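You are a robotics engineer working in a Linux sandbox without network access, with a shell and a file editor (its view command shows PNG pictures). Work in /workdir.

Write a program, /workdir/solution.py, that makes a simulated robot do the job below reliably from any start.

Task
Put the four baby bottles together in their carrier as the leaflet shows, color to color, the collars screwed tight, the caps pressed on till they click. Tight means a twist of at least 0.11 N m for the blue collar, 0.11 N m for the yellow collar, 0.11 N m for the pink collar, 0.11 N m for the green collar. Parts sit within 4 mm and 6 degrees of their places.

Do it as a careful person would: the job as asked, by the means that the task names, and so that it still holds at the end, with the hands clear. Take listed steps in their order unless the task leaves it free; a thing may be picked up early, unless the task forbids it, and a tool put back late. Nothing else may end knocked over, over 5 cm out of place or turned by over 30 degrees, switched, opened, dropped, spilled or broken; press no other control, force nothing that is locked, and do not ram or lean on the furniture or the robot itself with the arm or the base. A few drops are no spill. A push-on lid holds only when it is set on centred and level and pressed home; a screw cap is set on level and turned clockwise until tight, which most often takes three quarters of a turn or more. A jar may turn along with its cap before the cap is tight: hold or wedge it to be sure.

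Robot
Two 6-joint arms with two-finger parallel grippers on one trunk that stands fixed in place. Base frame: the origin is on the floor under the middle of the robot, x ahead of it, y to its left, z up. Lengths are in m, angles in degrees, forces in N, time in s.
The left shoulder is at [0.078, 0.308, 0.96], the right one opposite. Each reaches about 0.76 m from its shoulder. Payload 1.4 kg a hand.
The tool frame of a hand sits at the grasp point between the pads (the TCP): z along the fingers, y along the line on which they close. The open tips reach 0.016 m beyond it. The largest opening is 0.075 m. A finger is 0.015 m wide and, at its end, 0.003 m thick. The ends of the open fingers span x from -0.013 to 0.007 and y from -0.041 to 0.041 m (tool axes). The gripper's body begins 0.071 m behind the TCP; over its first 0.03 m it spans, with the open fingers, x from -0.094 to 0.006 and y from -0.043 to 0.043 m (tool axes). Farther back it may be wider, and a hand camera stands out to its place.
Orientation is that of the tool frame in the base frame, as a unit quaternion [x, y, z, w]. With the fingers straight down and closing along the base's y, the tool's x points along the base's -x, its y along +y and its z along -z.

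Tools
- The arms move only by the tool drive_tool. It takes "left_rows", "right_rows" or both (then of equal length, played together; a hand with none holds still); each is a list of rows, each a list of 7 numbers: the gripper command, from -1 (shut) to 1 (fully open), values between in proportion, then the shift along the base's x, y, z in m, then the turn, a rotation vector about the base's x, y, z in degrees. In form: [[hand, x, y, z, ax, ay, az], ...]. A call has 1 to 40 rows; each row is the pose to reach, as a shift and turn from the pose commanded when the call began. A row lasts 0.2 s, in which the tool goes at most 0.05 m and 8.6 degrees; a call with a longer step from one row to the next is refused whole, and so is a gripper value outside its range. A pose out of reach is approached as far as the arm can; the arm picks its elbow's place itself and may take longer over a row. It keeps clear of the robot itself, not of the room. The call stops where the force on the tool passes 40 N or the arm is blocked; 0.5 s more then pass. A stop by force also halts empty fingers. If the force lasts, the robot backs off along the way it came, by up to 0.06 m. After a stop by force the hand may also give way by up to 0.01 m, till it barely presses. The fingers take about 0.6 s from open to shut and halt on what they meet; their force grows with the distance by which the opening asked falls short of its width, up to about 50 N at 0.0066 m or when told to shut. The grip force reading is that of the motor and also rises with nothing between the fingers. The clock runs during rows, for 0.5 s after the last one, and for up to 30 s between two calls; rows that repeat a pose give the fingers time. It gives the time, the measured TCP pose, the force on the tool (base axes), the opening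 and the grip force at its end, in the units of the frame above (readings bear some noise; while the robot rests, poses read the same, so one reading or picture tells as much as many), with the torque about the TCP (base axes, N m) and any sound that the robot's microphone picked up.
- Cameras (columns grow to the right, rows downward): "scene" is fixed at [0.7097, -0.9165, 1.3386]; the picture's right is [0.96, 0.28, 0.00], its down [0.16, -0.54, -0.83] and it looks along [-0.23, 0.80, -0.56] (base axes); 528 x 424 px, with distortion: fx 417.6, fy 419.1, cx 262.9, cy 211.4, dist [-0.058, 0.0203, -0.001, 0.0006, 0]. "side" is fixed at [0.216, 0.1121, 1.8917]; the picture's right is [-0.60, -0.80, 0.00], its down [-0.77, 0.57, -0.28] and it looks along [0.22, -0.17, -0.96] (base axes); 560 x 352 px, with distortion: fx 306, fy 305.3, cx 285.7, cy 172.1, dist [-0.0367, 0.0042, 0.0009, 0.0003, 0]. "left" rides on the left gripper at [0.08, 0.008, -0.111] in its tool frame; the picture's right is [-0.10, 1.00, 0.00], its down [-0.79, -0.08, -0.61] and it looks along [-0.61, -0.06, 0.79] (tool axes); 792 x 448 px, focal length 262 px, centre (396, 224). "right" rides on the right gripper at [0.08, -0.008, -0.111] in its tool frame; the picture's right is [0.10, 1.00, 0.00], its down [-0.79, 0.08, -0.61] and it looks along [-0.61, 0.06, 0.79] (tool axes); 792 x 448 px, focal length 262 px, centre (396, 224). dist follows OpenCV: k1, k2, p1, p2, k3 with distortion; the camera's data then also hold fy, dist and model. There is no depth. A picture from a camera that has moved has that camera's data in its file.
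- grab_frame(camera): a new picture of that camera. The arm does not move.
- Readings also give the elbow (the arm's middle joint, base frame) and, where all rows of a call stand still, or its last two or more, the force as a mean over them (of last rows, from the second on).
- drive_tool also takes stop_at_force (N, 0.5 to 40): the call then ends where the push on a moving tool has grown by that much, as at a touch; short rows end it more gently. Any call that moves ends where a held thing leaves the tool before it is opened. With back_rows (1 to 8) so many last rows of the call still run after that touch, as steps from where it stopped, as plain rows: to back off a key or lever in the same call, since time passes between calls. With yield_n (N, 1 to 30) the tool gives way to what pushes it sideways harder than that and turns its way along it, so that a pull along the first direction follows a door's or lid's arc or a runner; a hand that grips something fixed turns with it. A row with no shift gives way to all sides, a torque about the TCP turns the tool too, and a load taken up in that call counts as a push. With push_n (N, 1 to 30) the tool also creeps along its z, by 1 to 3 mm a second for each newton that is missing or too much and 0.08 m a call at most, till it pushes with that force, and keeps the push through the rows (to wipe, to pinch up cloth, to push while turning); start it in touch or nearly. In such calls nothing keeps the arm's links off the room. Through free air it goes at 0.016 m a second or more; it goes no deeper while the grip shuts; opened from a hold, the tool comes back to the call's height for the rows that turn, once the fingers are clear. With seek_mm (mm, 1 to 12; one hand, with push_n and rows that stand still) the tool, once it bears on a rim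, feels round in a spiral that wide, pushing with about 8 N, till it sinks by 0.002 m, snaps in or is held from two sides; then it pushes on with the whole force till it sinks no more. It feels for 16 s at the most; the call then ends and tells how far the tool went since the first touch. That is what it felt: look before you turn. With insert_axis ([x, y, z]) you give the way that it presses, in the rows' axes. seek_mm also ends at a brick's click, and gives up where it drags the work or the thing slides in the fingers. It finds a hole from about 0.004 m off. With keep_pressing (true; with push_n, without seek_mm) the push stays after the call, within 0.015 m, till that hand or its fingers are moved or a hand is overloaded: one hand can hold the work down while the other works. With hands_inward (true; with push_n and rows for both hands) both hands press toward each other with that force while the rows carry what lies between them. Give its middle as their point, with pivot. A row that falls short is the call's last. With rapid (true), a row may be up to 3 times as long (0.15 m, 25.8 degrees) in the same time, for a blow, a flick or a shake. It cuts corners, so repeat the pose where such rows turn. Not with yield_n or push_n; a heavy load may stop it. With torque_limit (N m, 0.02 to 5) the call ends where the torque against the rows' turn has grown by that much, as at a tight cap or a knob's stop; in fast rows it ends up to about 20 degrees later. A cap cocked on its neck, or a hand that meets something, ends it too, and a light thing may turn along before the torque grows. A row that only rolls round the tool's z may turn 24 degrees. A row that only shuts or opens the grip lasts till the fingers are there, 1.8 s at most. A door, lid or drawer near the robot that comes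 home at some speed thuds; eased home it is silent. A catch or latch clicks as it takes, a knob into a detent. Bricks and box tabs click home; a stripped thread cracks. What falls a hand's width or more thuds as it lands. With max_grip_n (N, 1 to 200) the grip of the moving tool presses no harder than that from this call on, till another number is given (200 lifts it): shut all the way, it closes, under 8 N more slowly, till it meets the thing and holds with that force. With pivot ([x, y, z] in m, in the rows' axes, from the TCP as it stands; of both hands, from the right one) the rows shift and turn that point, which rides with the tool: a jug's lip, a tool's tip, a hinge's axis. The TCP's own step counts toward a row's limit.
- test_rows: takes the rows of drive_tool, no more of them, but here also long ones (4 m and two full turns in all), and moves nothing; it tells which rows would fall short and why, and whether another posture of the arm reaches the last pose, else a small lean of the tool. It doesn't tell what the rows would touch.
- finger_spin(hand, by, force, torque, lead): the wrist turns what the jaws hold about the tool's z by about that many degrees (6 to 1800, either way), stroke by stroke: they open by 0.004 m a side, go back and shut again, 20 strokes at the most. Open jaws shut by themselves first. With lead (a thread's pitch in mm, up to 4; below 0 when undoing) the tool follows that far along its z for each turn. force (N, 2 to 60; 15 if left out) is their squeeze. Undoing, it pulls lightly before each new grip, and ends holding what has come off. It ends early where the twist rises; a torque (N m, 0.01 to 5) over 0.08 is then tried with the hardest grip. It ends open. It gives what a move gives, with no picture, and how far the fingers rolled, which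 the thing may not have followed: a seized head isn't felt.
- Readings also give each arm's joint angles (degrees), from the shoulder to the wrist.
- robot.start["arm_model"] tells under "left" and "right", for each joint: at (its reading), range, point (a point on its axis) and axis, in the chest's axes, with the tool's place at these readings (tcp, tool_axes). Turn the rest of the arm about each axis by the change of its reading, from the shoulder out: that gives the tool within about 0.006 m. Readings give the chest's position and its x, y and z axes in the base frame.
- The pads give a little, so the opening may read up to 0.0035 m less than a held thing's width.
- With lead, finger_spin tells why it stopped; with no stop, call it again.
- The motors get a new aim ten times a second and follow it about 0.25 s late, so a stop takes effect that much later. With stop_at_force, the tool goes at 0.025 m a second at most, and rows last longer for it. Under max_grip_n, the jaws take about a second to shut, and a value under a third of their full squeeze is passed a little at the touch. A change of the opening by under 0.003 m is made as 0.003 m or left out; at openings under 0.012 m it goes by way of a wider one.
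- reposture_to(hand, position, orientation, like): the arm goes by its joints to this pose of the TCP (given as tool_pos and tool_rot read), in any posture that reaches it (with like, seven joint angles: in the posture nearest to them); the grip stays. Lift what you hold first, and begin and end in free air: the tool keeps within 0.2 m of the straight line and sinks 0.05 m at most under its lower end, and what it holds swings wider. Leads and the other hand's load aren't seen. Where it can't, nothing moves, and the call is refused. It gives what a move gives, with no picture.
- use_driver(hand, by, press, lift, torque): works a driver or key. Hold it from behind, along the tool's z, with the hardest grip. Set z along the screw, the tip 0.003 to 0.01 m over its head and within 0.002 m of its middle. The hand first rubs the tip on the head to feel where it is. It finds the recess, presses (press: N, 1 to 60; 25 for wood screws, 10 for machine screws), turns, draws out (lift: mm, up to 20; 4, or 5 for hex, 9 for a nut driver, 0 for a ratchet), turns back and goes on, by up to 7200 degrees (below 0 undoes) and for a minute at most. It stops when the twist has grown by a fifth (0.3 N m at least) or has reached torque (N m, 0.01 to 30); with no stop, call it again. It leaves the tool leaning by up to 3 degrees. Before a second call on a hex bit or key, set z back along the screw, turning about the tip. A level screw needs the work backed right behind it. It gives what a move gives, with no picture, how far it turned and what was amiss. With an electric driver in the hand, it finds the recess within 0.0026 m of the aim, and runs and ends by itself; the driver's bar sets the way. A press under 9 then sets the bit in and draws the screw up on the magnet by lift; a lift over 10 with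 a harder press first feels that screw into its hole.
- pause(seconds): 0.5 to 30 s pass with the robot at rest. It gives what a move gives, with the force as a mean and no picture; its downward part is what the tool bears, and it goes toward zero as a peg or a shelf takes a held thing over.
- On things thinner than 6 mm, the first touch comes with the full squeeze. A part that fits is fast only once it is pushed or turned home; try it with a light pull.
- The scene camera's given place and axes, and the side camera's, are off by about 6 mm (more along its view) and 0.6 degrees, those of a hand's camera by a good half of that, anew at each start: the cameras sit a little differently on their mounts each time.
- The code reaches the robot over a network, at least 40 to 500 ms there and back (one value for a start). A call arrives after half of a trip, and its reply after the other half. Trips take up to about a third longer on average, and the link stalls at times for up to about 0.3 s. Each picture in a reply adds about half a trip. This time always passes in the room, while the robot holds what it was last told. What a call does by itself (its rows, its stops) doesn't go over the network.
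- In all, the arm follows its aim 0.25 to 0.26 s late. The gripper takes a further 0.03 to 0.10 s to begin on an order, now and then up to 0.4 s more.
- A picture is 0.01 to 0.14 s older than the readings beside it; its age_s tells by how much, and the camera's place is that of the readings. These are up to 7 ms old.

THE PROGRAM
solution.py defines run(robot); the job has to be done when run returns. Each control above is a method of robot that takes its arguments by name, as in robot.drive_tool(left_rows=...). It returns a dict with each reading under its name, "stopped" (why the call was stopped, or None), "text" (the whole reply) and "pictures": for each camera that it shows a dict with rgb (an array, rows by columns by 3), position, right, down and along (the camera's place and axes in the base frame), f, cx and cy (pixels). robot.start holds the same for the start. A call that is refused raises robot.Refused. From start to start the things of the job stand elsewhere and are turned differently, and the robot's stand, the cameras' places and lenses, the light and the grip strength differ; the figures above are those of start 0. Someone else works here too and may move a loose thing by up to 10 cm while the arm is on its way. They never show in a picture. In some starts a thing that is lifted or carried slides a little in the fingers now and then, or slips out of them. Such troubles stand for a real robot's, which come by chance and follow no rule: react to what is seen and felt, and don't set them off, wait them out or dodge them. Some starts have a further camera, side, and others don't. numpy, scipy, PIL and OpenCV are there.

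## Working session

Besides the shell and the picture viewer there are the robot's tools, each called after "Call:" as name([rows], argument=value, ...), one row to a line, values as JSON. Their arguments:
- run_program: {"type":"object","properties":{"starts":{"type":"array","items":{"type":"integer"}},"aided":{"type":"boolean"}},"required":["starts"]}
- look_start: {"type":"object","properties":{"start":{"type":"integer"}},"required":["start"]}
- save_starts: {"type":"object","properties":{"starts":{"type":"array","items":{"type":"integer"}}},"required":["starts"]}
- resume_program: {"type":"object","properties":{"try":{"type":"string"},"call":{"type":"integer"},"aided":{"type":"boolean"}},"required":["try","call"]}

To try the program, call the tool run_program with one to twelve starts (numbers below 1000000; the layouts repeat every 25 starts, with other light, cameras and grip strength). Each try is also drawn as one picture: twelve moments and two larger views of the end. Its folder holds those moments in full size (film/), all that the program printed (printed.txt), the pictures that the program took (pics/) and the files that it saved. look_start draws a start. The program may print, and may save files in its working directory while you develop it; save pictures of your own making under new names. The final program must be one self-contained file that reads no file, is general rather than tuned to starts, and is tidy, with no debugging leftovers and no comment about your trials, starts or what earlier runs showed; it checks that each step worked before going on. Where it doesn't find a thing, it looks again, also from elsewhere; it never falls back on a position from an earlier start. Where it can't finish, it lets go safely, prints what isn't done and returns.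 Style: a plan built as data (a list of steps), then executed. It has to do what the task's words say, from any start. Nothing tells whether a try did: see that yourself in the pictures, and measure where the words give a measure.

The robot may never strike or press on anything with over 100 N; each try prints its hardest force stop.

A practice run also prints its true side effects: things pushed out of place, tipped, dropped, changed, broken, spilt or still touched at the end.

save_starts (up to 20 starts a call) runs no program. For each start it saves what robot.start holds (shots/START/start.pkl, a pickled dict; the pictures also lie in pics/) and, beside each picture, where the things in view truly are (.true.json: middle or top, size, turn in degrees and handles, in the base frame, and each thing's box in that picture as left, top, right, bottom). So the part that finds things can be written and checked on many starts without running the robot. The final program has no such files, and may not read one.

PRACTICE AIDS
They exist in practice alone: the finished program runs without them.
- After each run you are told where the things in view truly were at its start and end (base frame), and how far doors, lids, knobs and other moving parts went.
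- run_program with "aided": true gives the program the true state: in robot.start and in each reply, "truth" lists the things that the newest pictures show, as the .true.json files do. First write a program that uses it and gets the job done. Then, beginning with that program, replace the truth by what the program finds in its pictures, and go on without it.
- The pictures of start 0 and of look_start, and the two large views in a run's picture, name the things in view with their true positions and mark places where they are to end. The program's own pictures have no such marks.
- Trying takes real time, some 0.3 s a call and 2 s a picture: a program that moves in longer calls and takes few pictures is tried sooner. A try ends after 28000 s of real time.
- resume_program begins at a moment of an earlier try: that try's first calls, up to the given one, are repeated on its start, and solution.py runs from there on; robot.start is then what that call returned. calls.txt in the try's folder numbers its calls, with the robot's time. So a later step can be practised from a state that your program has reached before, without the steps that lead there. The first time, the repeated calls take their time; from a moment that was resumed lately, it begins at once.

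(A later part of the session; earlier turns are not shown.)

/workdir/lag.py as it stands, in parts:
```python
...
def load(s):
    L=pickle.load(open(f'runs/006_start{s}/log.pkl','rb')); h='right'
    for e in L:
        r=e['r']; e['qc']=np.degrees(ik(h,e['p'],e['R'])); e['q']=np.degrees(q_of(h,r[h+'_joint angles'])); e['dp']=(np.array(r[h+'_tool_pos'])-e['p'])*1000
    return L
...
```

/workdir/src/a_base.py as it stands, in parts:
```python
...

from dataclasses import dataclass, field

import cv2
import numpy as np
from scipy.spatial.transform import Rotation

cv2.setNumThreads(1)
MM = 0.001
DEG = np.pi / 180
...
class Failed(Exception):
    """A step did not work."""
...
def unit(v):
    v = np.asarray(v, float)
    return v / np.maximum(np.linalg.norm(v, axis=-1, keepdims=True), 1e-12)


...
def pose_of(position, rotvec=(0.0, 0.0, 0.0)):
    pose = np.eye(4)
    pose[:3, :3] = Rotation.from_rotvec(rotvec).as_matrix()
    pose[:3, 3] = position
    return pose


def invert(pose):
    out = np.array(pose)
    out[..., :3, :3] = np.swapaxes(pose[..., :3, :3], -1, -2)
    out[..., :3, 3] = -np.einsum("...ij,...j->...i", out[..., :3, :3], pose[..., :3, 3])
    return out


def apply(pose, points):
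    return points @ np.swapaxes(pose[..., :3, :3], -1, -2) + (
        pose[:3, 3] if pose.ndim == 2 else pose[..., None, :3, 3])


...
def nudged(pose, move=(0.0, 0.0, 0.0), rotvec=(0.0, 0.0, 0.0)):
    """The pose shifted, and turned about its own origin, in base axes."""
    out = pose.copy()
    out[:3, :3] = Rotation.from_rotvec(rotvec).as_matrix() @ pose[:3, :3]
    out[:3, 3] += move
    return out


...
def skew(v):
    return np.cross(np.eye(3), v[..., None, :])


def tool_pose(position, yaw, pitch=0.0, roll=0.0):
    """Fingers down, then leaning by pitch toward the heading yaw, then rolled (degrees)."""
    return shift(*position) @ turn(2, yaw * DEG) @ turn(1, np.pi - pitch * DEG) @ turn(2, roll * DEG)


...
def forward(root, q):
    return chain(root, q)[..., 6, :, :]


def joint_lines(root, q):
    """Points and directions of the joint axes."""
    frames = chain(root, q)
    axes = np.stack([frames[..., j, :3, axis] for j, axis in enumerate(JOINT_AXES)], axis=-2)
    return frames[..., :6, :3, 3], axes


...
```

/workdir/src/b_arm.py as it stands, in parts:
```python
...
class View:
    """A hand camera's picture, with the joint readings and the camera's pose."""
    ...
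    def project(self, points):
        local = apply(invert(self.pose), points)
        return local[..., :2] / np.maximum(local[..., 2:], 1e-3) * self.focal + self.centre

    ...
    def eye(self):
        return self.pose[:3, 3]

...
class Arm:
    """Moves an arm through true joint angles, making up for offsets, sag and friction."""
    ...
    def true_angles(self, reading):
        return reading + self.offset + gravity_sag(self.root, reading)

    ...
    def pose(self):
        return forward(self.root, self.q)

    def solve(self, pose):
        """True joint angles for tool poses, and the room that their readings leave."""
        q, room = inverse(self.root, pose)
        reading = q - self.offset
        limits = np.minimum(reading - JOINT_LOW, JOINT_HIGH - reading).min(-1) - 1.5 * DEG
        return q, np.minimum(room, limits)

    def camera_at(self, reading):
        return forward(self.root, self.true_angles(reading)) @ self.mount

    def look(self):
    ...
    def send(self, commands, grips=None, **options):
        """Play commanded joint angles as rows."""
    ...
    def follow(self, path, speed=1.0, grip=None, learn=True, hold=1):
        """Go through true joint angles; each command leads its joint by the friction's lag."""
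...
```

View /workdir/tmp/a.png

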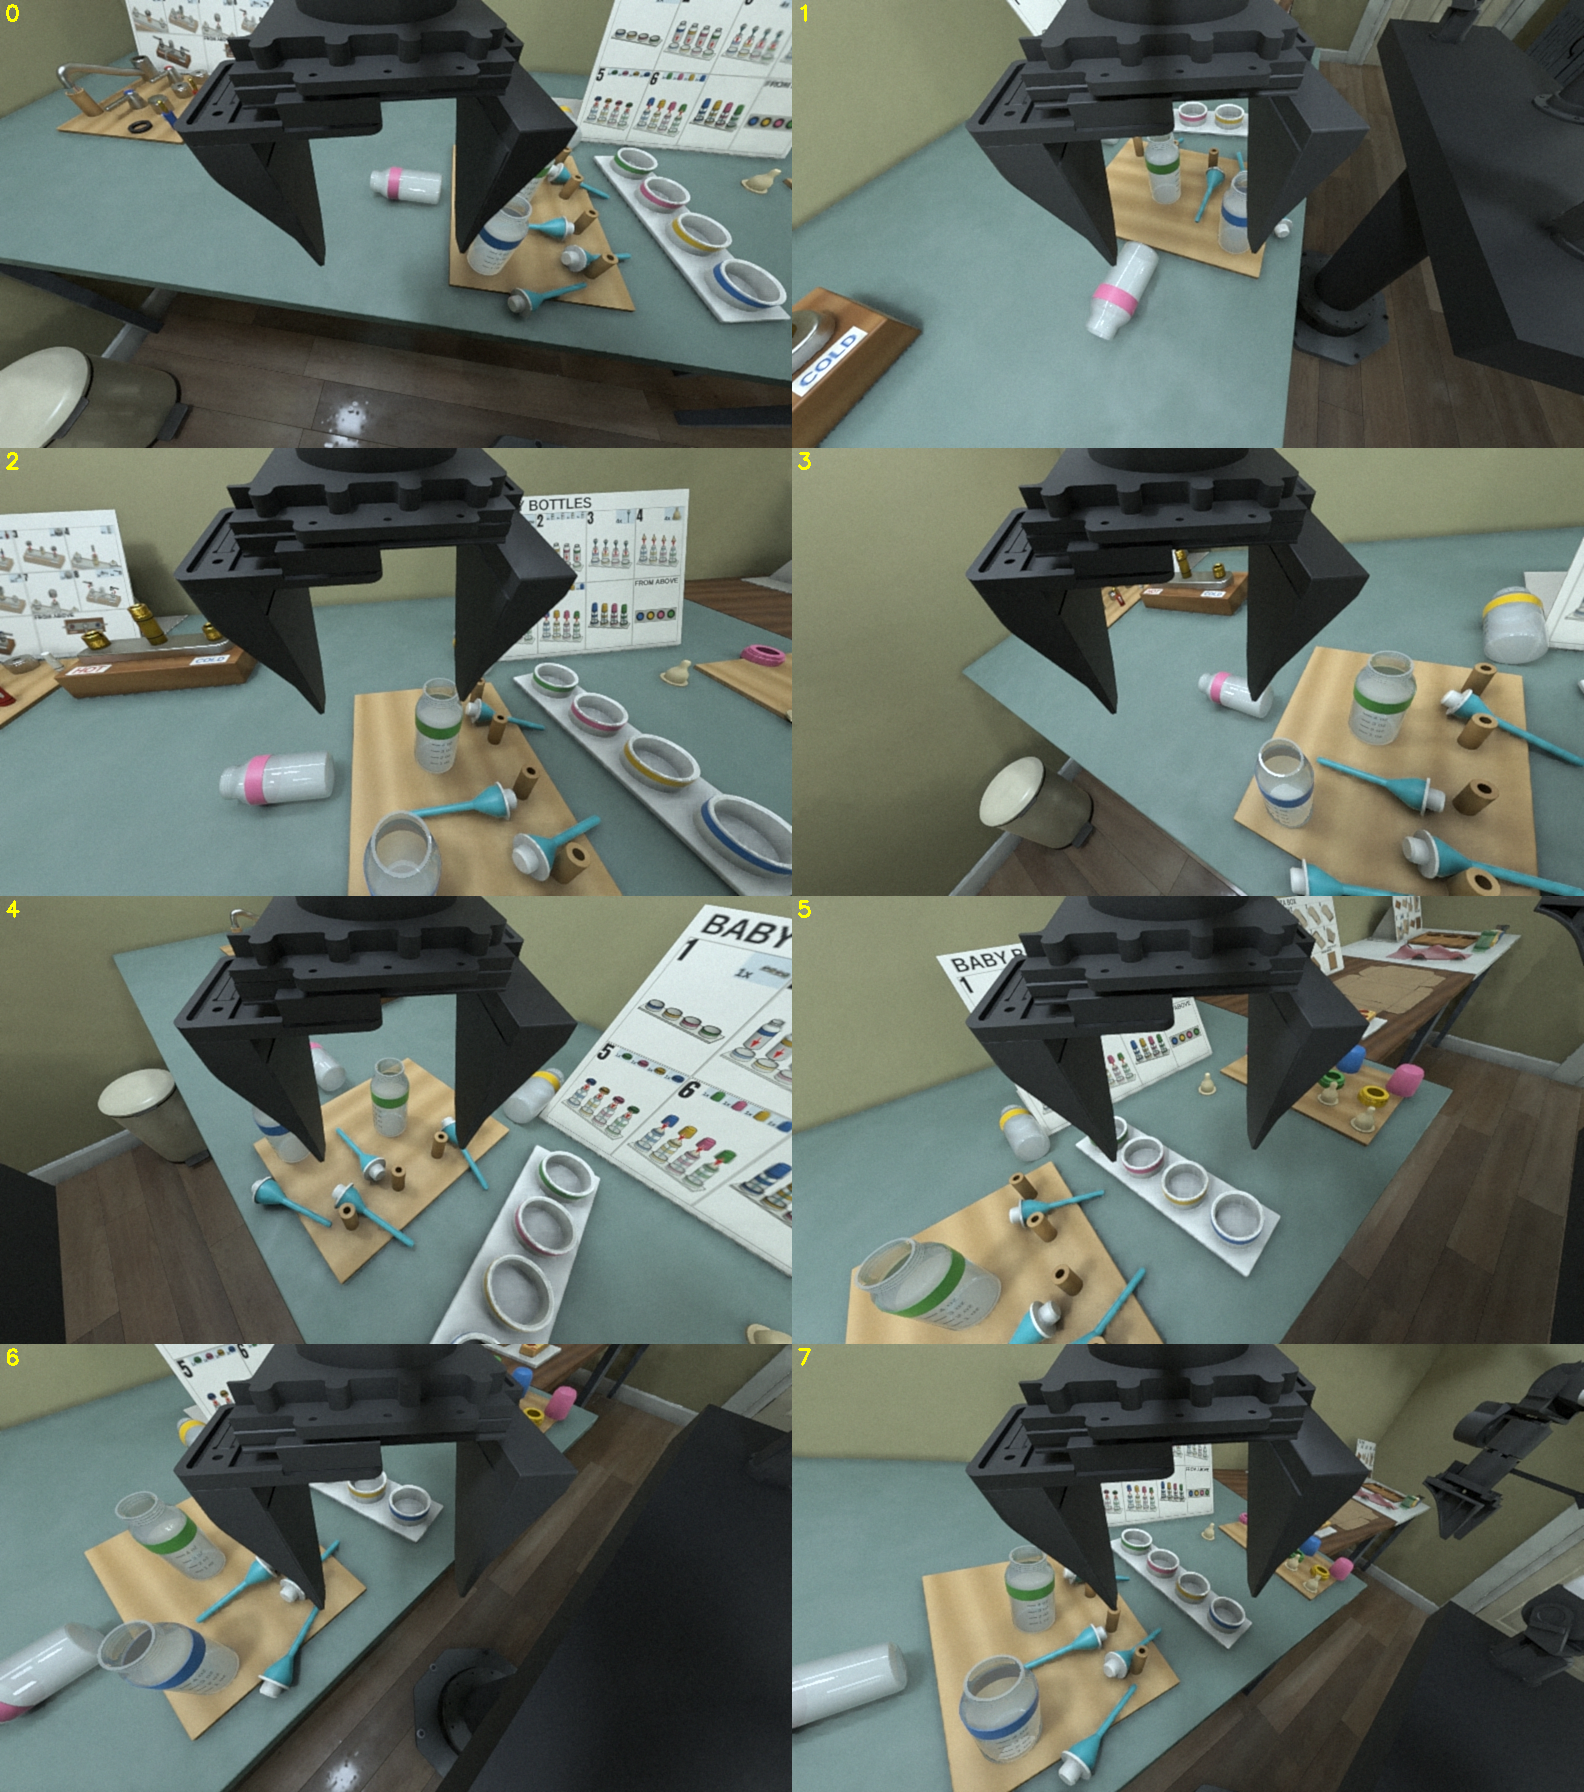

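View /workdir/tmp/b.png

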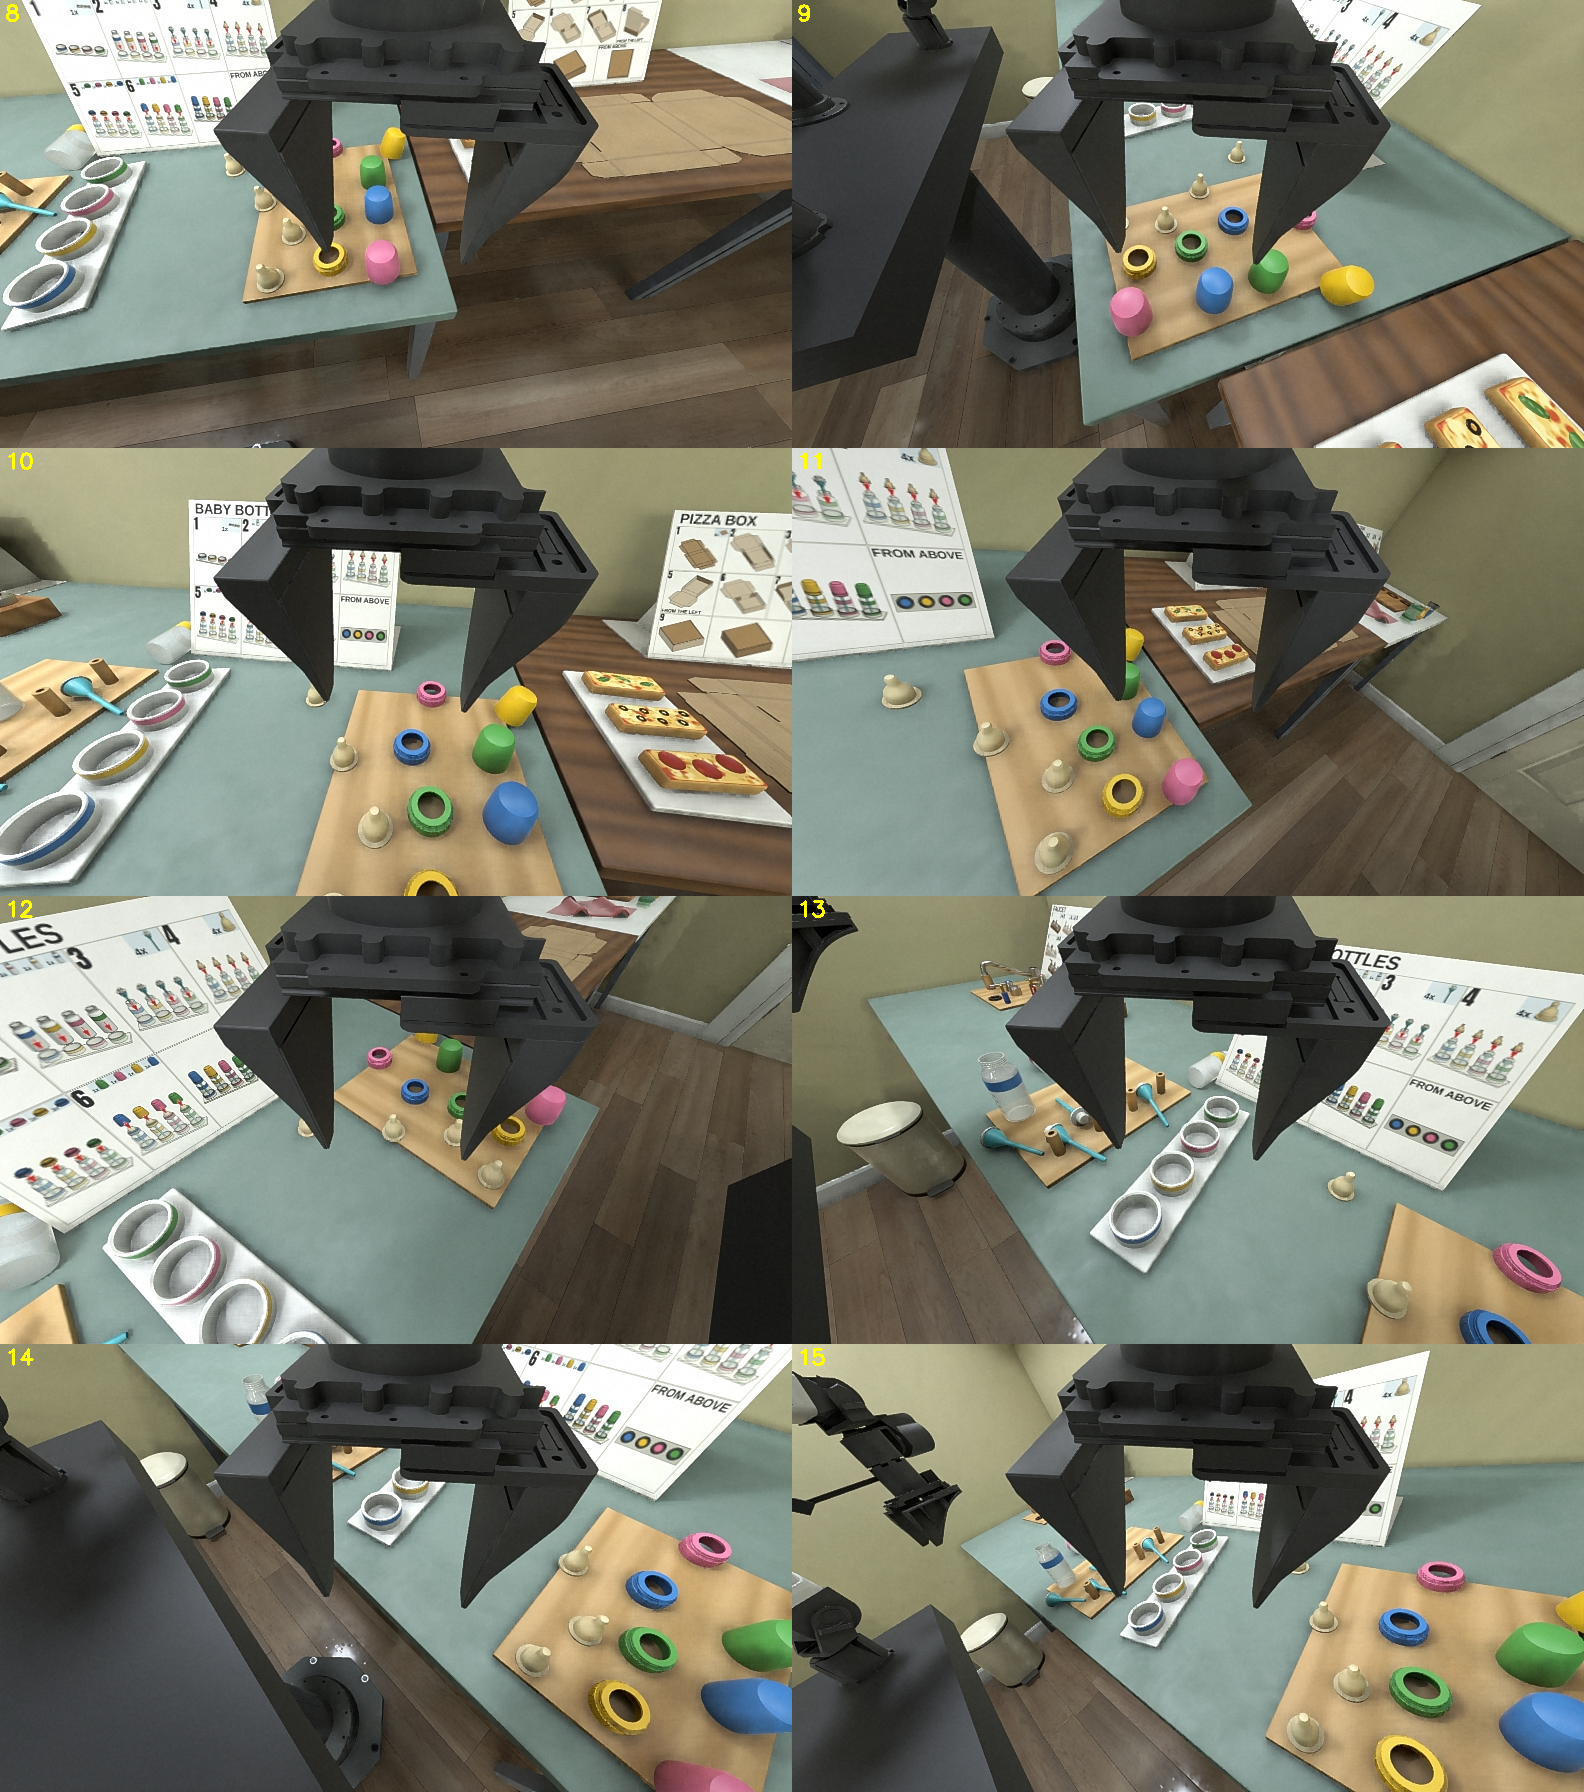

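```bash
cd /workdir && cat > src/c_calib.py <<'EOF'


# ---------------------------------------------------------------- self-calibration from the survey

ARM_PRIOR = np.array([3 * DEG] * 6 + [3 * MM] * 3 + [0.4 * DEG] * 3)
VIEW_PRIOR = np.array([0.4 * MM] * 3 + [0.1 * DEG] * 3)


def keypoints(view):
    """Pixels, RootSIFT descriptors and pixel noise of a picture's features."""
    sift = cv2.SIFT_create(2000, contrastThreshold=0.015, enable_precise_upscale=True)
    free = 255 * (1 - own_hand_mask(view, margin=14))
    points, words = sift.detectAndCompute(cv2.cvtColor(view.rgb, cv2.COLOR_RGB2GRAY), free)
    if len(points) < 2:
        return np.zeros((2, 2)), np.zeros((2, 128), np.float32), np.ones(2)
    return (np.array([p.pt for p in points]), np.sqrt(words / words.sum(1, keepdims=True)),
            np.array([np.hypot(0.4, 0.08 * p.size) for p in points]))


def matching(view_a, keys_a, view_b, keys_b):
    """Index pairs of features that look alike and agree on one motion between the views."""
    alike = keys_a[1] @ keys_b[1].T
    a, b = np.arange(len(alike)), alike.argmax(1)
    best, mutual = alike[a, b], alike.argmax(0)[b] == a
    alike[a, b] = 0
    keep = mutual & (1 - best < 0.6 * (1 - alike.max(1)))
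    a, b = a[keep], b[keep]
    across = unit(np.cross(view_a.rays(keys_a[0][a]), view_b.eye - view_a.eye))
    keep = np.abs((across * view_b.rays(keys_b[0][b])).sum(1)) < 0.3
    a, b = a[keep], b[keep]
    if len(a) < 14:
        return []
    inliers = cv2.findEssentialMat((keys_a[0][a] - view_a.centre) / view_a.focal,
                                   (keys_b[0][b] - view_b.centre) / view_b.focal,
                                   np.eye(3), cv2.RANSAC, 0.99, 1.0 / view_a.focal)[1]
    if inliers is None or inliers.sum() < 12:
        return []
    return zip(a[inliers[:, 0] > 0], b[inliers[:, 0] > 0])


def nearest_point(eyes, rays):
    """The point nearest to a bundle of rays."""
    across = np.eye(3) - rays[:, :, None] * rays[:, None, :]
    return np.linalg.solve(across.sum(0) + 1e-9 * np.eye(3), np.einsum("nij,nj->i", across, eyes))


def feature_tracks(views):
    """Scene points, and their sightings as rows of view, point, column, row and noise."""
    keys = [keypoints(view) for view in views]
    groups = DisjointSet()
    for i, j in combinations(range(len(views)), 2):
        for a, b in matching(views[i], keys[i], views[j], keys[j]):
            groups.add((i, a))
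            groups.add((j, b))
            groups.merge((i, a), (j, b))
    points, sightings = [], []
    for track in map(sorted, groups.subsets()):
        eyes = np.array([views[i].eye for i, _ in track])
        rays = np.array([views[i].rays(keys[i][0][k]) for i, k in track])
        if len(dict(track)) < len(track) or (rays @ rays.T).min() > np.cos(8 * DEG):
            continue
        point = nearest_point(eyes, rays)
        if ((point - eyes) * rays).sum(1).min() > 0.08 and point[0] > 0.15 and point @ point < 6:
            sightings += [(i, len(points), *keys[i][0][k], keys[i][2][k]) for i, k in track]
            points.append(point)
    if len(points) < 100:
        raise Failed("the survey shows too little to calibrate the arms")
    return np.array(points), np.array(sightings)


def pose_sensitivity(view):
    """Shift and turn of a camera for each joint offset and mount error of its arm."""
    points, axes = joint_lines(view.arm.root, view.arm.true_angles(view.reading))
    joints = np.c_[np.cross(axes, view.eye - points), axes].T
    return np.c_[joints, np.kron(np.eye(2), view.pose[:3, :3])]


def pixel_sensitivity(poses, points):
    """Points in the picture plane, and their change with a shift of the points."""
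    local = np.einsum("...ji,...j->...i", poses[..., :3, :3], points - poses[..., :3, 3])
    depth = np.maximum(local[..., 2:], 0.01)
    flat = local[..., :2] / depth
    slopes = np.concatenate([np.broadcast_to(np.eye(2), flat.shape + (2,)), -flat[..., None]], -1)
    return flat, slopes / depth[..., None] @ np.swapaxes(poses[..., :3, :3], -1, -2)


def calibrate(arms, views):
    """Bundle adjustment for both arms' joint offsets and camera mounts; returns the scene points."""
    points, sightings = feature_tracks(views)
    seen_in, seen = sightings[:, 0].astype(int), sightings[:, 1].astype(int)
    focal = np.array([view.focal for view in views])[seen_in, None]
    target = (sightings[:, 2:4] - np.array([view.centre for view in views])[seen_in]) / focal
    count, shared = len(views), 12 * len(arms)
    prior = np.r_[np.tile(ARM_PRIOR, len(arms)), np.tile(VIEW_PRIOR, count)] ** -2.0
    values = np.zeros(len(prior))
    for step in range(45):
        basis = np.c_[np.zeros((6 * count, shared)), np.eye(6 * count)]
        for i, view in enumerate(views):
            first = 12 * arms.index(view.arm)
            basis[6 * i:6 * i + 6, first:first + 12] = pose_sensitivity(view)
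        poses = np.array([view.pose for view in views])[seen_in]
        flat, by_point = pixel_sensitivity(poses, points[seen])
        miss = (flat - target) * focal / sightings[:, 4:]
        size = np.linalg.norm(miss, axis=1, keepdims=True)
        weight = 1 / np.sqrt(1 + (size / max(1.0, 30 * 0.8 ** step)) ** 2)
        miss, by_point = miss * weight, by_point * (weight * focal / sightings[:, 4:])[..., None]
        by_pose = np.concatenate([-by_point, by_point @ skew(points[seen] - poses[:, :3, 3])], 2)
        point_block = np.tile(np.eye(3), (len(points), 1, 1))
        point_pull, pose_pull = np.zeros((len(points), 3)), np.zeros((count, 6))
        pose_block, mixed = np.zeros((count, 6, 6)), np.zeros((len(points), count, 6, 3))
        np.add.at(point_block, seen, by_point.transpose(0, 2, 1) @ by_point)
        np.add.at(pose_block, seen_in, by_pose.transpose(0, 2, 1) @ by_pose)
        np.add.at(point_pull, seen, np.einsum("nki,nk->ni", by_point, miss))
        np.add.at(pose_pull, seen_in, np.einsum("nki,nk->ni", by_pose, miss))
        mixed[seen, seen_in] = by_pose.transpose(0, 2, 1) @ by_point
        mixed, spread = mixed.reshape(len(points), -1, 3), np.linalg.inv(point_block)
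        carried = mixed @ spread
        normal = block_diag(*pose_block) - np.tensordot(carried, mixed, ([0, 2], [0, 2]))
        pull = pose_pull.ravel() - np.einsum("nij,nj->i", carried, point_pull)
        normal = basis.T @ normal @ basis + np.diag(prior)
        change = -np.linalg.solve(normal, basis.T @ pull + prior * values)
        points -= np.einsum("nij,nj->ni", spread, point_pull + (basis @ change) @ mixed)
        values += change
        for arm, own in zip(arms, values[:shared].reshape(-1, 12)):
            arm.offset, arm.mount = own[:6].copy(), arm.nominal_mount @ pose_of(own[6:9], own[9:])
        for view, own in zip(views, values[shared:].reshape(-1, 6)):
            view.pose = nudged(view.arm.camera_at(view.reading), own[:3], own[3:])
    DEBUG.update(values=values, cov=np.linalg.inv(normal), size=size[:, 0], seen_in=seen_in, seen=seen)
    if np.median(size) > 1.5:
        raise Failed("the arms' calibration does not fit the survey")
    return points[np.bincount(seen, size[:, 0] < 1.5, len(points)) >= 3]
EOF
python - <<'EOF'
import re
s=open('/workdir/src/a_base.py').read()
s=s.replace('''from dataclasses import dataclass, field
''','''from dataclasses import dataclass, field
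from itertools import combinations
''').replace('''from scipy.spatial.transform import Rotation
''','''from scipy.cluster.hierarchy import DisjointSet
from scipy.linalg import block_diag
from scipy.spatial.transform import Rotation
''')
open('/workdir/src/a_base.py','w').write(s)
EOF
cat > src/tmp_mask.py <<'EOF'

DEBUG={}
def own_hand_mask(view,margin=0):
    m=np.zeros(view.rgb.shape[:2],np.uint8)
    P=np.array([(290,0),(500,0),(525,50),(580,125),(560,160),(470,258),(452,250),(455,105),(385,105),(385,135),(312,140),(328,268),(315,268),(172,135),(225,50)],float)
    P=np.c_[791-P[:,0] if view.arm.side>0 else P[:,0],447-P[:,1]]
    cv2.fillPoly(m,[P.astype(np.int32)],1)
    return cv2.dilate(m,np.ones((2*margin+1,)*2,np.uint8))
EOF
cat > dev.py <<'EOF'
"""offline helpers"""
import pickle,glob,types,sys,time,json
import numpy as np
np.set_printoptions(precision=2,suppress=True,linewidth=190)
def lib(*extra):
    m=types.ModuleType('lib'); sys.modules['lib']=m
    for f in extra: exec(compile(open('/workdir/src/'+f+'.py').read(),'/workdir/src/'+f+'.py','exec'),m.__dict__)
    return m
class FakeRobot:
    def __init__(s,k=0): s.start=pickle.load(open(f'/workdir/shots/{k%25}/start.pkl','rb'))
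def load_views(L,path,k=0):
    log=pickle.load(open(path,'rb')); r=FakeRobot(k); A=[L.Arm(r,n) for n in('left','right')]; V=[]
    for e in log:
        a=A[e['hand']=='right']
        rgb=e['rgb'] if e['rgb'].ndim==3 else L.cv2.imdecode(e['rgb'],1)
        v=L.View(a,rgb,e.get('focal',r.start['pictures'][a.name]['f']),np.array([395.5,223.5]),e['reading'],e['opening'],a.camera_at(e['reading'])); v.cache['e']=e; V.append(v)
    return A,V
EOF
cat > t_cal.py <<'EOF'
from dev import *
L=lib('a_base','b_arm','tmp_mask','c_calib')
for p,k in(('007_start2',2),('007_start5',5),('009_start0',0),('009_start1',1)):
    A,V=load_views(L,f'runs/{p}/log.pkl',k); t=time.time()
    X=L.calibrate(A,V); D=L.DEBUG
    print(p,time.time()-t,len(X),np.median(D['size']),np.bincount(D['seen_in'][D['size']<1.5]))
    sc=np.r_[[1/L.DEG]*6,[1e3]*3,[1/L.DEG]*3]
    print(D['values'][:24].reshape(2,12)*sc); print((np.sqrt(np.diag(D['cov']))[:24].reshape(2,12)*sc))
    print('view rms',np.sqrt((D['values'][24:].reshape(-1,6)**2).mean(0))*sc[6:])
    z=X[(X[:,2]>0.73)&(X[:,2]<0.76)&(np.abs(X[:,1])<.5)&(X[:,0]<.7)]
    print(np.histogram(z[:,2],np.arange(.7355,.76,.001))[0])
EOF
OMP_NUM_THREADS=1 python t_cal.py; python -c "
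import pickle
for k in (0,1,2,3):
  s=pickle.load(open(f'shots/{k}/start.pkl','rb'))
  print([(n,p['f'],p['cx'],p['cy'],p['rgb'].shape) for n,p in s['pictures'].items()])
"
```

```text
007_start2 4.432626724243164 82 0.3151888895738932 [ 75   0  80  27  98 116  43  62  67   0 136  33  40  92  26  55]
[[ 1.34  0.51 -0.12  4.53 -0.51 -1.82 -0.04  3.4   0.41  0.03 -0.2  -0.19]
 [ 0.5   0.33 -0.54  1.98 -0.44  2.2   1.06  0.4  -5.32  0.31  0.64  0.5 ]]
[[0.18 0.31 0.66 0.61 0.12 0.4  0.97 1.16 0.98 0.1  0.25 0.31]
 [0.19 0.29 0.72 0.66 0.14 0.4  1.17 1.21 1.01 0.1  0.25 0.32]]
view rms [0.17 0.23 0.16 0.06 0.05 0.1 ]
[0 0 0 0 0 0 0 0 0 0 1 1 1 0 1 1 0 1 0 0 0 0 0 0]
007_start5 4.09401535987854 105 0.29695897514402536 [119   0  89  50  97 103  36  45 116  44 210  51  71 126  71  98]
[[ 2.6   0.33 -0.34  2.17  1.49 -3.14 -0.93 -0.9   0.3   0.26  0.11  0.05]
 [ 1.26 -0.29 -0.3  -2.41  0.29  1.18  1.51  0.04 -1.25  0.38 -0.14 -0.16]]
[[0.15 0.24 0.62 0.56 0.12 0.39 0.96 1.26 1.03 0.09 0.25 0.31]
 [0.16 0.21 0.53 0.49 0.1  0.39 0.98 1.05 0.87 0.09 0.24 0.31]]
view rms [0.2  0.18 0.16 0.05 0.08 0.11]
[0 0 0 0 0 0 0 1 0 0 0 0 0 0 0 2 0 0 0 0 1 0 0 0]
009_start0 4.730960369110107 53 0.298664546090446 [114   0  98   4  84  42  11  36  51   0  49  38  65  75  50  42]
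[[ 0.57  1.73 -1.28  0.63 -0.52  0.8  -2.4   0.73  0.42  0.38 -0.06  0.09]
 [-0.38  1.13  0.47 -1.32 -0.48 -1.63 -0.32 -1.89 -1.98 -0.31  0.14  0.09]]
[[0.23 0.46 0.8  0.74 0.14 0.42 1.33 1.83 1.4  0.13 0.25 0.32]
 [0.25 0.41 0.77 0.76 0.13 0.4  1.07 1.59 1.14 0.11 0.25 0.31]]
view rms [0.06 0.11 0.1  0.02 0.06 0.1 ]
[2 1 0 0 0 1 0 0 1 0 0 0 0 0 0 1 0 0 0 0 0 0 0 1]
009_start1 4.584475994110107 100 0.3115567848189631 [118   0 177   5 110  65  14  64  85   0 159  46  73  97  51  60]
[[ 0.51  0.62 -0.61 -1.24 -0.56 -0.1   3.58 -1.95  4.61  0.04 -0.05 -0.21]
 [ 0.32  1.21 -1.33 -0.82  1.92 -1.23  1.94 -3.23  2.48  0.1   0.26  0.08]]
[[0.17 0.3  0.68 0.61 0.12 0.4  1.05 1.45 1.14 0.1  0.25 0.31]
 [0.17 0.29 0.68 0.62 0.12 0.4  1.02 1.31 1.08 0.09 0.25 0.31]]
view rms [0.15 0.17 0.1  0.03 0.04 0.11]
[0 0 1 0 1 0 0 2 0 0 0 0 0 0 0 0 0 0 0 1 0 0 0 0]
[('scene', 417.6, 262.9, 211.4, (424, 528, 3)), ('right', 261.6, 396.0, 224.0, (448, 792, 3)), ('left', 261.6, 396.0, 224.0, (448, 792, 3)), ('side', 306.0, 285.7, 172.1, (352, 560, 3))]
[('scene', 482.6, 262.9, 211.4, (424, 528, 3)), ('right', 261.6, 396.0, 224.0, (448, 792, 3)), ('left', 261.6, 396.0, 224.0, (448, 792, 3)), ('side', 388.8, 285.7, 172.1, (352, 560, 3))]
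[('scene', 419.3, 262.9, 211.4, (424, 528, 3)), ('right', 261.6, 396.0, 224.0, (448, 792, 3)), ('left', 261.6, 396.0, 224.0, (448, 792, 3)), ('side', 460.1, 285.7, 172.1, (352, 560, 3))]
[('scene', 500.5, 262.9, 211.4, (424, 528, 3)), ('right', 261.6, 396.0, 224.0, (448, 792, 3)), ('left', 261.6, 396.0, 224.0, (448, 792, 3)), ('side', 312.0, 285.7, 172.1, (352, 560, 3))]
```

```bash
cd /workdir && cat > t_match.py <<'EOF'
from dev import *
L=lib('a_base','b_arm','tmp_mask','c_calib'); cv2=L.cv2
def mk(mode,zoom,ct,clahe):
    def keypoints(view):
        sift=cv2.SIFT_create(2500,contrastThreshold=ct,enable_precise_upscale=True)
        free=255*(1-L.own_hand_mask(view,14)); g=cv2.cvtColor(view.rgb,cv2.COLOR_RGB2GRAY)
        if clahe: g=np.sqrt(g/255.0)*255; g=g.astype(np.uint8)
        f=view.focal*zoom
        if mode=='plain':
            def back(p): return p
            im,fr=g,free
        elif mode=='stereo':
            W,H=int(2.2*f),int(1.55*f)
            def back(p):
                u=(p-[W/2,H/2])/f; return u/np.maximum(1-(u**2).sum(-1,keepdims=True)/4,.05)*view.focal+view.centre
            M=back(np.stack(np.meshgrid(np.arange(W),np.arange(H)),-1)).astype(np.float32)
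            im=cv2.remap(g,M,None,cv2.INTER_CUBIC,borderMode=cv2.BORDER_REPLICATE); fr=cv2.erode(cv2.remap(free,M,None,cv2.INTER_NEAREST),np.ones((5,5)))
        k,d=sift.detectAndCompute(im,fr)
        return back(np.array([p.pt for p in k])),np.sqrt(d/d.sum(1,keepdims=True)),np.array([np.hypot(.4,.08*p.size) for p in k])
    return keypoints
for cfg in (('plain',1,.015,0),('plain',1,.007,1),('stereo',1.3,.015,0),('stereo',1.3,.007,1),('stereo',1.6,.007,1)):
  L.keypoints=mk(*cfg)
  for p,k in(('007_start2',2),('009_start0',0)):
    A,V=load_views(L,f'runs/{p}/log.pkl',k); t=time.time()
    X=L.calibrate(A,V); D=L.DEBUG
    print(cfg,p,round(time.time()-t),len(X),np.median(D['size']).round(2),np.bincount(D['seen_in'][D['size']<1.5]),len(L.keypoints(V[2])[0]))
EOF
OMP_NUM_THREADS=1 python t_match.py
```

```text
('plain', 1, 0.015, 0) 007_start2 5 83 0.33 [ 79   0  82  28  90 116  43  59  61   0 129  36  45  95  27  55] 840
('plain', 1, 0.015, 0) 009_start0 5 54 0.28 [119   0  88   4  83  39  13  32  52   0  52  36  67  78  50  43] 1529
('plain', 1, 0.007, 1) 007_start2 6 93 0.33 [ 68   0  95  21  93 114  52  68  61   4 110  31  48  98  31  57] 984
('plain', 1, 0.007, 1) 009_start0 6 60 0.32 [104   0  93   7  76  53  16  32  62   0  65  36  60  72  47  34] 1658
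('stereo', 1.3, 0.015, 0) 007_start2 5 168 0.32 [ 99   0 112 111 157 174  44  92  88  50 156  74 124  92  32  88] 835
('stereo', 1.3, 0.015, 0) 009_start0 6 144 0.28 [112   0 109  38 145  62  52  55  80   0  75 119 145 113  75  57] 1366
('stereo', 1.3, 0.007, 1) 007_start2 6 156 0.31 [ 93   0 137 116 143 192  55  88  71  51 125  75 107  93  29  78] 973
('stereo', 1.3, 0.007, 1) 009_start0 6 124 0.31 [117   0  88  23 128  39  33  59  78   0  65 133 138 110  62  65] 1363
('stereo', 1.6, 0.007, 1) 007_start2 7 201 0.29 [120   0 191 141 195 247  68 100  82  43 161  55 150 112  30  82] 1325
('stereo', 1.6, 0.007, 1) 009_start0 7 178 0.25 [154   0 110  20 177  61  35  45 104   0  97 170 180 180 103  82] 1390
```

```bash
cd /workdir && python - <<'EOF'
s=open('src/c_calib.py').read()
a=s.index('def keypoints'); b=s.index('def matching')
s=s[:a]+'''def keypoints(view):
    """Pixels, descriptors and pixel noise of features, found in a stereographic projection."""
    def to_pixels(points):
        flat = (points - [460, 324]) / 420
        widening = 1 / np.maximum(1 - (flat ** 2).sum(-1, keepdims=True) / 4, 0.05)
        return flat * widening * view.focal + view.centre

    lookup = to_pixels(np.stack(np.meshgrid(np.arange(920), np.arange(648)), -1)).astype(np.float32)
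    grey = cv2.remap(cv2.cvtColor(view.rgb, cv2.COLOR_RGB2GRAY), lookup, None, cv2.INTER_CUBIC,
                     borderMode=cv2.BORDER_REPLICATE)
    free = cv2.remap(1 - own_hand_mask(view, margin=14), lookup, None, cv2.INTER_NEAREST)
    sift = cv2.SIFT_create(1800, contrastThreshold=0.01, enable_precise_upscale=True)
    points, words = sift.detectAndCompute(grey, cv2.erode(free, np.ones((5, 5))))
    if len(points) < 2:
        return np.zeros((2, 2)), np.zeros((2, 128), np.float32), np.ones(2)
    return (to_pixels(np.array([p.pt for p in points])), np.sqrt(words / words.sum(1, keepdims=True)),
            np.array([np.hypot(0.4, 0.06 * p.size) for p in points]))


'''+s[b:]
open('src/c_calib.py','w').write(s)
EOF
cat > t_design.py <<'EOF'
from dev import *
L=lib('a_base','b_arm','tmp_mask','c_calib'); from lib import *
r=FakeRobot(0); a=Arm(r,'left'); rng=np.random.default_rng(1)
def V(q): return View(a,np.zeros((448,792,3),np.uint8),261.6,np.array([395.5,223.5]),q,0.075,a.camera_at(q))
body=np.array([[x,y,z] for x,z in((-.094,-.071),(.006,-.071),(0,.016),(.1,-.1)) for y in(-.045,.045)])
G=np.array([[x,y,.76] for x in np.arange(.22,.8,.05) for y in np.arange(-.05,.82,.05)])
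wG=np.where((G[:,0]<.66)&(G[:,1]<.6),1,.35)
M=1-own_hand_mask(V(np.zeros(6)),12)
def vis(v,P):
    u=v.project(P); ok=(u>15).all(1)&(u<[777,433]).all(1)&(apply(invert(v.pose),P)[:,2]>0.05); u=np.clip(u,0,[791,447]).astype(int)
    return ok&(M[u[:,1],u[:,0]]>0)
leaf=np.array([[.75,y,z] for y in np.arange(-.25,.15,.05) for z in(.8,.87,.94)])
C=[]
while len(C)<1500:
    p=np.round([rng.uniform(.2,.5),rng.uniform(-.02,.58),rng.uniform(.95,1.08)],2); ang=[5*int(rng.uniform(-22,22)),5*int(rng.uniform(-3,10)),5*int(rng.uniform(-20,20))]
    T=tool_pose(p,*ang); q,room=a.solve(T); B=apply(T,body)
    if room<5*DEG or B[:,0].max()>.53 or B[:,2].min()<.93 or B[:,0].min()<.13 or B[:,1].min()<-.08: continue
    v=V(q); d=G-v.eye; n=np.linalg.norm(d,axis=1); cov=vis(v,G)*(n<.48)*np.clip(.3/n,0,1)**2
    if cov@wG<14 or v.pose[0,2]<-0.1: continue
    C.append((p,ang,q,pose_sensitivity(v),cov,v,vis(v,leaf).mean()))
TT=[]
while len(TT)<300:
    T=tool_pose([rng.uniform(.22,.7),rng.uniform(-.1,.6),rng.uniform(.76,.92)],rng.uniform(-90,90),rng.uniform(0,70),rng.uniform(-90,90)); q,room=a.solve(T)
    if room>0: TT.append(pose_sensitivity(V(q)))
TT=np.array(TT)*np.r_[[1e3]*3,[2/DEG]*3][None,:,None]; W=np.einsum('nij,nik->jk',TT,TT)/len(TT)
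def info(c):
    v=c[5]; d=v.eye-[.4,0,.9]; g=np.block([[np.eye(3),-skew(d),d[:,None]],[np.zeros((3,3)),np.eye(3),np.zeros((3,1))]])
    J=np.c_[c[3],g]/np.r_[[.7e-3]*3,[.12*DEG]*3][:,None]; return J.T@J*(0.5+0.5*min(1,2*c[6]))
I=np.array([info(c) for c in C]); P0=np.diag(np.r_[ARM_PRIOR,[2e-3,2e-3,1.5e-3,.2*DEG,.2*DEG,.3*DEG,.004]]**-2.); CV=np.array([c[4] for c in C])
def cost(S):
    H=P0+I[S].sum(0)+I; e=np.sqrt(np.einsum('nij,ij->n',np.linalg.inv(H)[:,:12,:12],W))
    c=CV[S].sum(0)+CV; return e,(np.exp(-c/0.7)@wG)/wG.sum()
S=list(rng.choice(len(C),14))
for it in range(70):
    S.pop(0); e,c=cost(S); k=(e+2.5*c+9*np.isin(np.arange(len(C)),S)).argmin(); S.append(k)
print(e[k],c[k])
Q=np.array([C[k][2] for k in S]); D=np.abs(Q[:,None]-Q).max(-1); q0=a.solve(tool_pose((.25,.42,.98),15))[0]; d0=np.abs(Q-q0).max(1)
o=list(range(len(S))); f=lambda o:d0[o[0]]+d0[o[-1]]+sum(D[i,j] for i,j in zip(o,o[1:]))
for it in range(30000):
    i,j=sorted(rng.integers(0,len(o)+1,2)); n=o[:i]+o[i:j][::-1]+o[j:]
    if f(n)<f(o)+.1*rng.exponential()*(1-it/25000): o=n
for i in o:
    c=C[S[i]]; print(f'(({c[0][0]:.2f}, {c[0][1]:.2f}, {c[0][2]:.2f}), {c[1][0]}, {c[1][1]}, {c[1][2]}),',(c[2]/DEG).round(),round(c[6],1))
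print(f(o)/DEG); print((CV[S]>0).sum(0).reshape(12,-1))
EOF
OMP_NUM_THREADS=1 python t_design.py
```

```text
1.7174952322182802 0.10977096162382359
((0.30, 0.47, 0.95), 25, 0, 25), [31. 13. 97. 70.  0. 31.] 0.6
((0.28, 0.51, 0.96), -25, 0, -35), [40. 15. 92. 73.  0. 30.] 0.7
((0.42, 0.51, 1.06), 65, 25, 80), [ 20.  26.  57.  78. -17.  38.] 0.3
((0.24, 0.30, 1.00), -20, 30, 95), [ -8. -52. 136.  67.   6. 106.] 1.0
((0.34, 0.08, 0.97), -40, 40, 65), [-46. -11. 127.  24.  -4.  60.] 0.6
((0.37, 0.21, 0.97), -100, 45, -30), [-1. 19. 89. 81. 44. 73.] 0.5
((0.42, 0.01, 0.96), -90, 20, -10), [-37.  41.  52.  74.  16.  42.] 0.5
((0.49, 0.31, 0.96), -30, 45, -30), [ 12.  13. 103.  27.  28.   2.] 0.9
((0.46, 0.01, 1.02), -10, 25, -45), [-35.  36.  50.  71. -10. -68.] 0.8
((0.45, 0.05, 0.96), -5, 40, -30), [-35.  16.  97.  31. -19. -54.] 0.8
((0.31, 0.14, 0.98), -15, 45, -85), [-30. -34. 144.  27. -11. -96.] 0.6
((0.44, 0.35, 0.95), 5, 0, -65), [ 13.  30.  73.  77.   0. -57.] 0.0
((0.42, 0.57, 0.96), 25, 10, -30), [ 39.  44.  47.  79.   2. -16.] 0.0
((0.44, 0.58, 0.95), 0, 35, -5), [42. 28. 80. 45. 22. 31.] 0.5
684.3464134608047
[[2 3 2 2 4 3 4 4 4 5 4 3 2 2 1 2 2 2]
 [3 3 2 4 5 4 4 4 5 4 3 3 3 3 3 3 3 3]
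 [3 3 2 4 3 4 4 5 5 4 4 3 2 3 3 3 3 3]
 [3 3 2 4 3 5 5 6 3 4 4 3 4 2 2 3 3 3]
 [3 3 3 3 4 4 6 6 3 3 3 4 3 3 3 3 1 0]
 [3 4 4 4 4 5 4 6 4 5 4 6 5 5 3 4 2 1]
 [3 6 4 4 4 4 6 4 4 4 5 6 5 5 3 2 2 2]
 [4 7 5 5 5 6 3 4 4 4 4 6 5 4 2 2 2 2]
 [4 3 4 4 3 4 3 4 4 3 3 3 3 1 1 2 2 1]
 [3 3 3 4 4 3 3 3 3 4 3 3 3 2 1 1 1 0]
 [2 2 2 1 2 2 2 2 2 2 2 3 3 1 1 0 0 0]
 [0 1 0 0 0 1 2 2 2 1 1 0 0 0 0 0 0 0]]
```

```bash
cd /workdir && df -h . | tail -1 && cat > probe_survey.py <<'EOF'

import pickle,time
np.set_printoptions(precision=2,suppress=True,linewidth=170)
SURVEY=[((0.30, 0.47, 0.95), 25, 0, 25),((0.28, 0.51, 0.96), -25, 0, -35),((0.42, 0.51, 1.06), 65, 25, 80),((0.24, 0.30, 1.00), -20, 30, 95),
((0.34, 0.08, 0.97), -40, 40, 65),((0.37, 0.21, 0.97), -100, 45, -30),((0.42, 0.01, 0.96), -90, 20, -10),((0.49, 0.31, 0.96), -30, 45, -30),
((0.46, 0.01, 1.02), -10, 25, -45),((0.45, 0.05, 0.96), -5, 40, -30),((0.31, 0.14, 0.98), -15, 45, -85),((0.44, 0.35, 0.95), 5, 0, -65),
((0.42, 0.57, 0.96), 25, 10, -30),((0.44, 0.58, 0.95), 0, 35, -5)]
LOG=[]
def shot(a,**k):
    v=a.look(); LOG.append(dict(hand=a.name,rgb=cv2.imencode('.png',v.rgb)[1].ravel(),reading=v.reading,opening=v.opening,**k)); return v
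def park(a): a.follow([a.solve(tool_pose((0.25,0.42*a.side,0.98),15*a.side))[0]])
def survey(robot):
    A=[Arm(robot,n) for n in('left','right')]; V=[]
    for a in A: park(a)
    for a in A:
        s=a.side
        for p,yaw,pitch,roll in SURVEY:
            q,room=a.solve(tool_pose((p[0],p[1]*s,p[2]),yaw*s,pitch,roll*s))
            a.follow([q]); V.append(shot(a))
        park(a)
    return A,V
EOF
cat > body.py <<'EOF'
HULL=np.array([[x,y,z] for x,z in((-.094,-.071),(.006,-.071),(0,.016),(.115,-.1),(.1,-.08),(.1,-.15)) for y in(-.05,.05)])
def safe_go(a,q,zmin):
    path=np.linspace(a.q,q,20)
    if apply(forward(a.root,path),HULL)[...,2].min()>zmin-0.004: return a.follow([q])
    mid=a.solve(tool_pose((0.33,0.25*a.side,0.97),-10*a.side,15))[0]
    for w in (0.5,1.0):
        m=(a.q+q)/2*(1-w)+mid*w; path=np.r_[np.linspace(a.q,m,15),np.linspace(m,q,15)]
        if apply(forward(a.root,path),HULL)[...,2].min()>zmin-0.004: return a.follow([m,q])
    return False
def run(robot):
    A,V=survey(robot); X=calibrate(A,V); print(len(X),[a.offset/DEG for a in A]); rng=np.random.default_rng(0)
    truth=robot.start['truth']; pickle.dump(truth,open('truth.pkl','wb'))
    things=truth['things'] if isinstance(truth,dict) else truth
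    for a in A:
        safe_go(a,a.solve(tool_pose((0.45,0.05*a.side,0.93),-35*a.side,0,0))[0],0.9)
        for g in (0.5,0,-0.5,-1,1):
            a.send([a.command]*3,g); shot(a,tag='own')
        park(a)
    for seer,shown in (A,A[::-1]):
        s=seer.side
        safe_go(seer,seer.solve(tool_pose((0.36,0.16*s,1.08),-90*s,25,-0*s))[0],0.9) if seer.solve(tool_pose((0.36,0.16*s,1.08),-90*s,25,0))[1]>0 else safe_go(seer,seer.solve(tool_pose((0.36,0.16*s,1.05),-80*s,45,0))[0],0.9)
        v=seer.look(); M=own_hand_mask(v,6); got=[]
        for k in range(20000):
            T=tool_pose((rng.uniform(.2,.5),-s*rng.uniform(-.05,.25),rng.uniform(.9,1.1)),rng.uniform(-180,180),rng.uniform(0,100),rng.uniform(-180,180)); q,room=shown.solve(T)
            if room<3*DEG: continue
            B=apply(T,np.r_[HULL,[[-.044,0,-.2]]]); u=v.project(B)
            if B[:,2].min()<.89 or B[:,0].max()>.53 or B[:,0].min()<.15 or (B[:,1]*s).max()>0.06 or (u<5).any() or (u>[786,442]).any() or M[u[:,1].astype(int),u[:,0].astype(int)].any(): continue
            got.append((q,unit(apply(invert(T),v.eye[None])[0]-[-.02,0,-.06]),np.linalg.norm(T[:3,3]-v.eye)))
        print('cands',len(got)); D=np.array([g[1] for g in got]); N=np.array([g[2] for g in got])
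        for d in [(0,1,0),(0,-1,0),(1,0,0),(-1,0,0),(0,0,1),(1,1,1),(-1,1,1),(-1,-1,1),(1,-1,1)][:9 if s>0 else 3]:
            k=(D@unit(d)-N*.5).argmax()
            if safe_go(shown,got[k][0],.88): shot(seer,tag='other',other=shown.reading.copy())
        park(shown); park(seer)
    for name,a,zmin,n in (('nipple',A[1],.82,4),('yellow collar',A[1],.82,4),('blue bottle cap',A[1],.82,4),('carrier',A[1],.82,4),('green baby',A[0],.885,5),('vent',A[0],.885,4)):
        c=min((np.array(t['centre']) for t in things if name in t['name']),key=lambda c:np.linalg.norm(c[:2]-[.38,.25*a.side]))
        if name=='green baby': park(A[1])
        got=[]
        for k in range(6000):
            T=tool_pose((*(c[:2]+rng.uniform(-.12,.12,2)),zmin+rng.uniform(0.005,.05)),rng.uniform(-120,120),rng.uniform(0,45),rng.uniform(-110,110)); q,room=a.solve(T)
            if room<3*DEG: continue
            B=apply(T,HULL); v=View(a,V[0].rgb,261.6,V[0].centre,q,.075,T@a.mount)
            if B[:,2].min()<zmin or B[:,0].max()>.58 or B[:,0].min()<.17 or (a.side<0 and B[:,1].max()>.1): continue
            u=v.project(c+np.array([[.03,0,0],[-.03,0,0],[0,.03,0],[0,-.03,0],[0,0,.04],[0,0,-.02]]))
            if (u<5).any() or (u>[786,442]).any() or own_hand_mask(v,3)[u[:,1].astype(int),u[:,0].astype(int)].any(): continue
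            got.append((q,unit(v.eye-c),np.linalg.norm(c-v.eye)))
        if not got: continue
        D=np.array([g[1] for g in got]); N=np.array([g[2] for g in got]); near=np.zeros(len(D))
        for i in range(n):
            k=(N*3+near).argmin(); near=np.maximum(near,(D@D[k])**6*.5)
            if safe_go(a,got[k][0],zmin): shot(a,tag=name,c=c)
    pickle.dump(LOG,open('log.pkl','wb'))
EOF
cat src/a_base.py src/b_arm.py src/tmp_mask.py src/c_calib.py probe_survey.py body.py > solution.py && python -c "import solution"
```

```text
/dev/vda        252G  1.9G   80G   3% /
```

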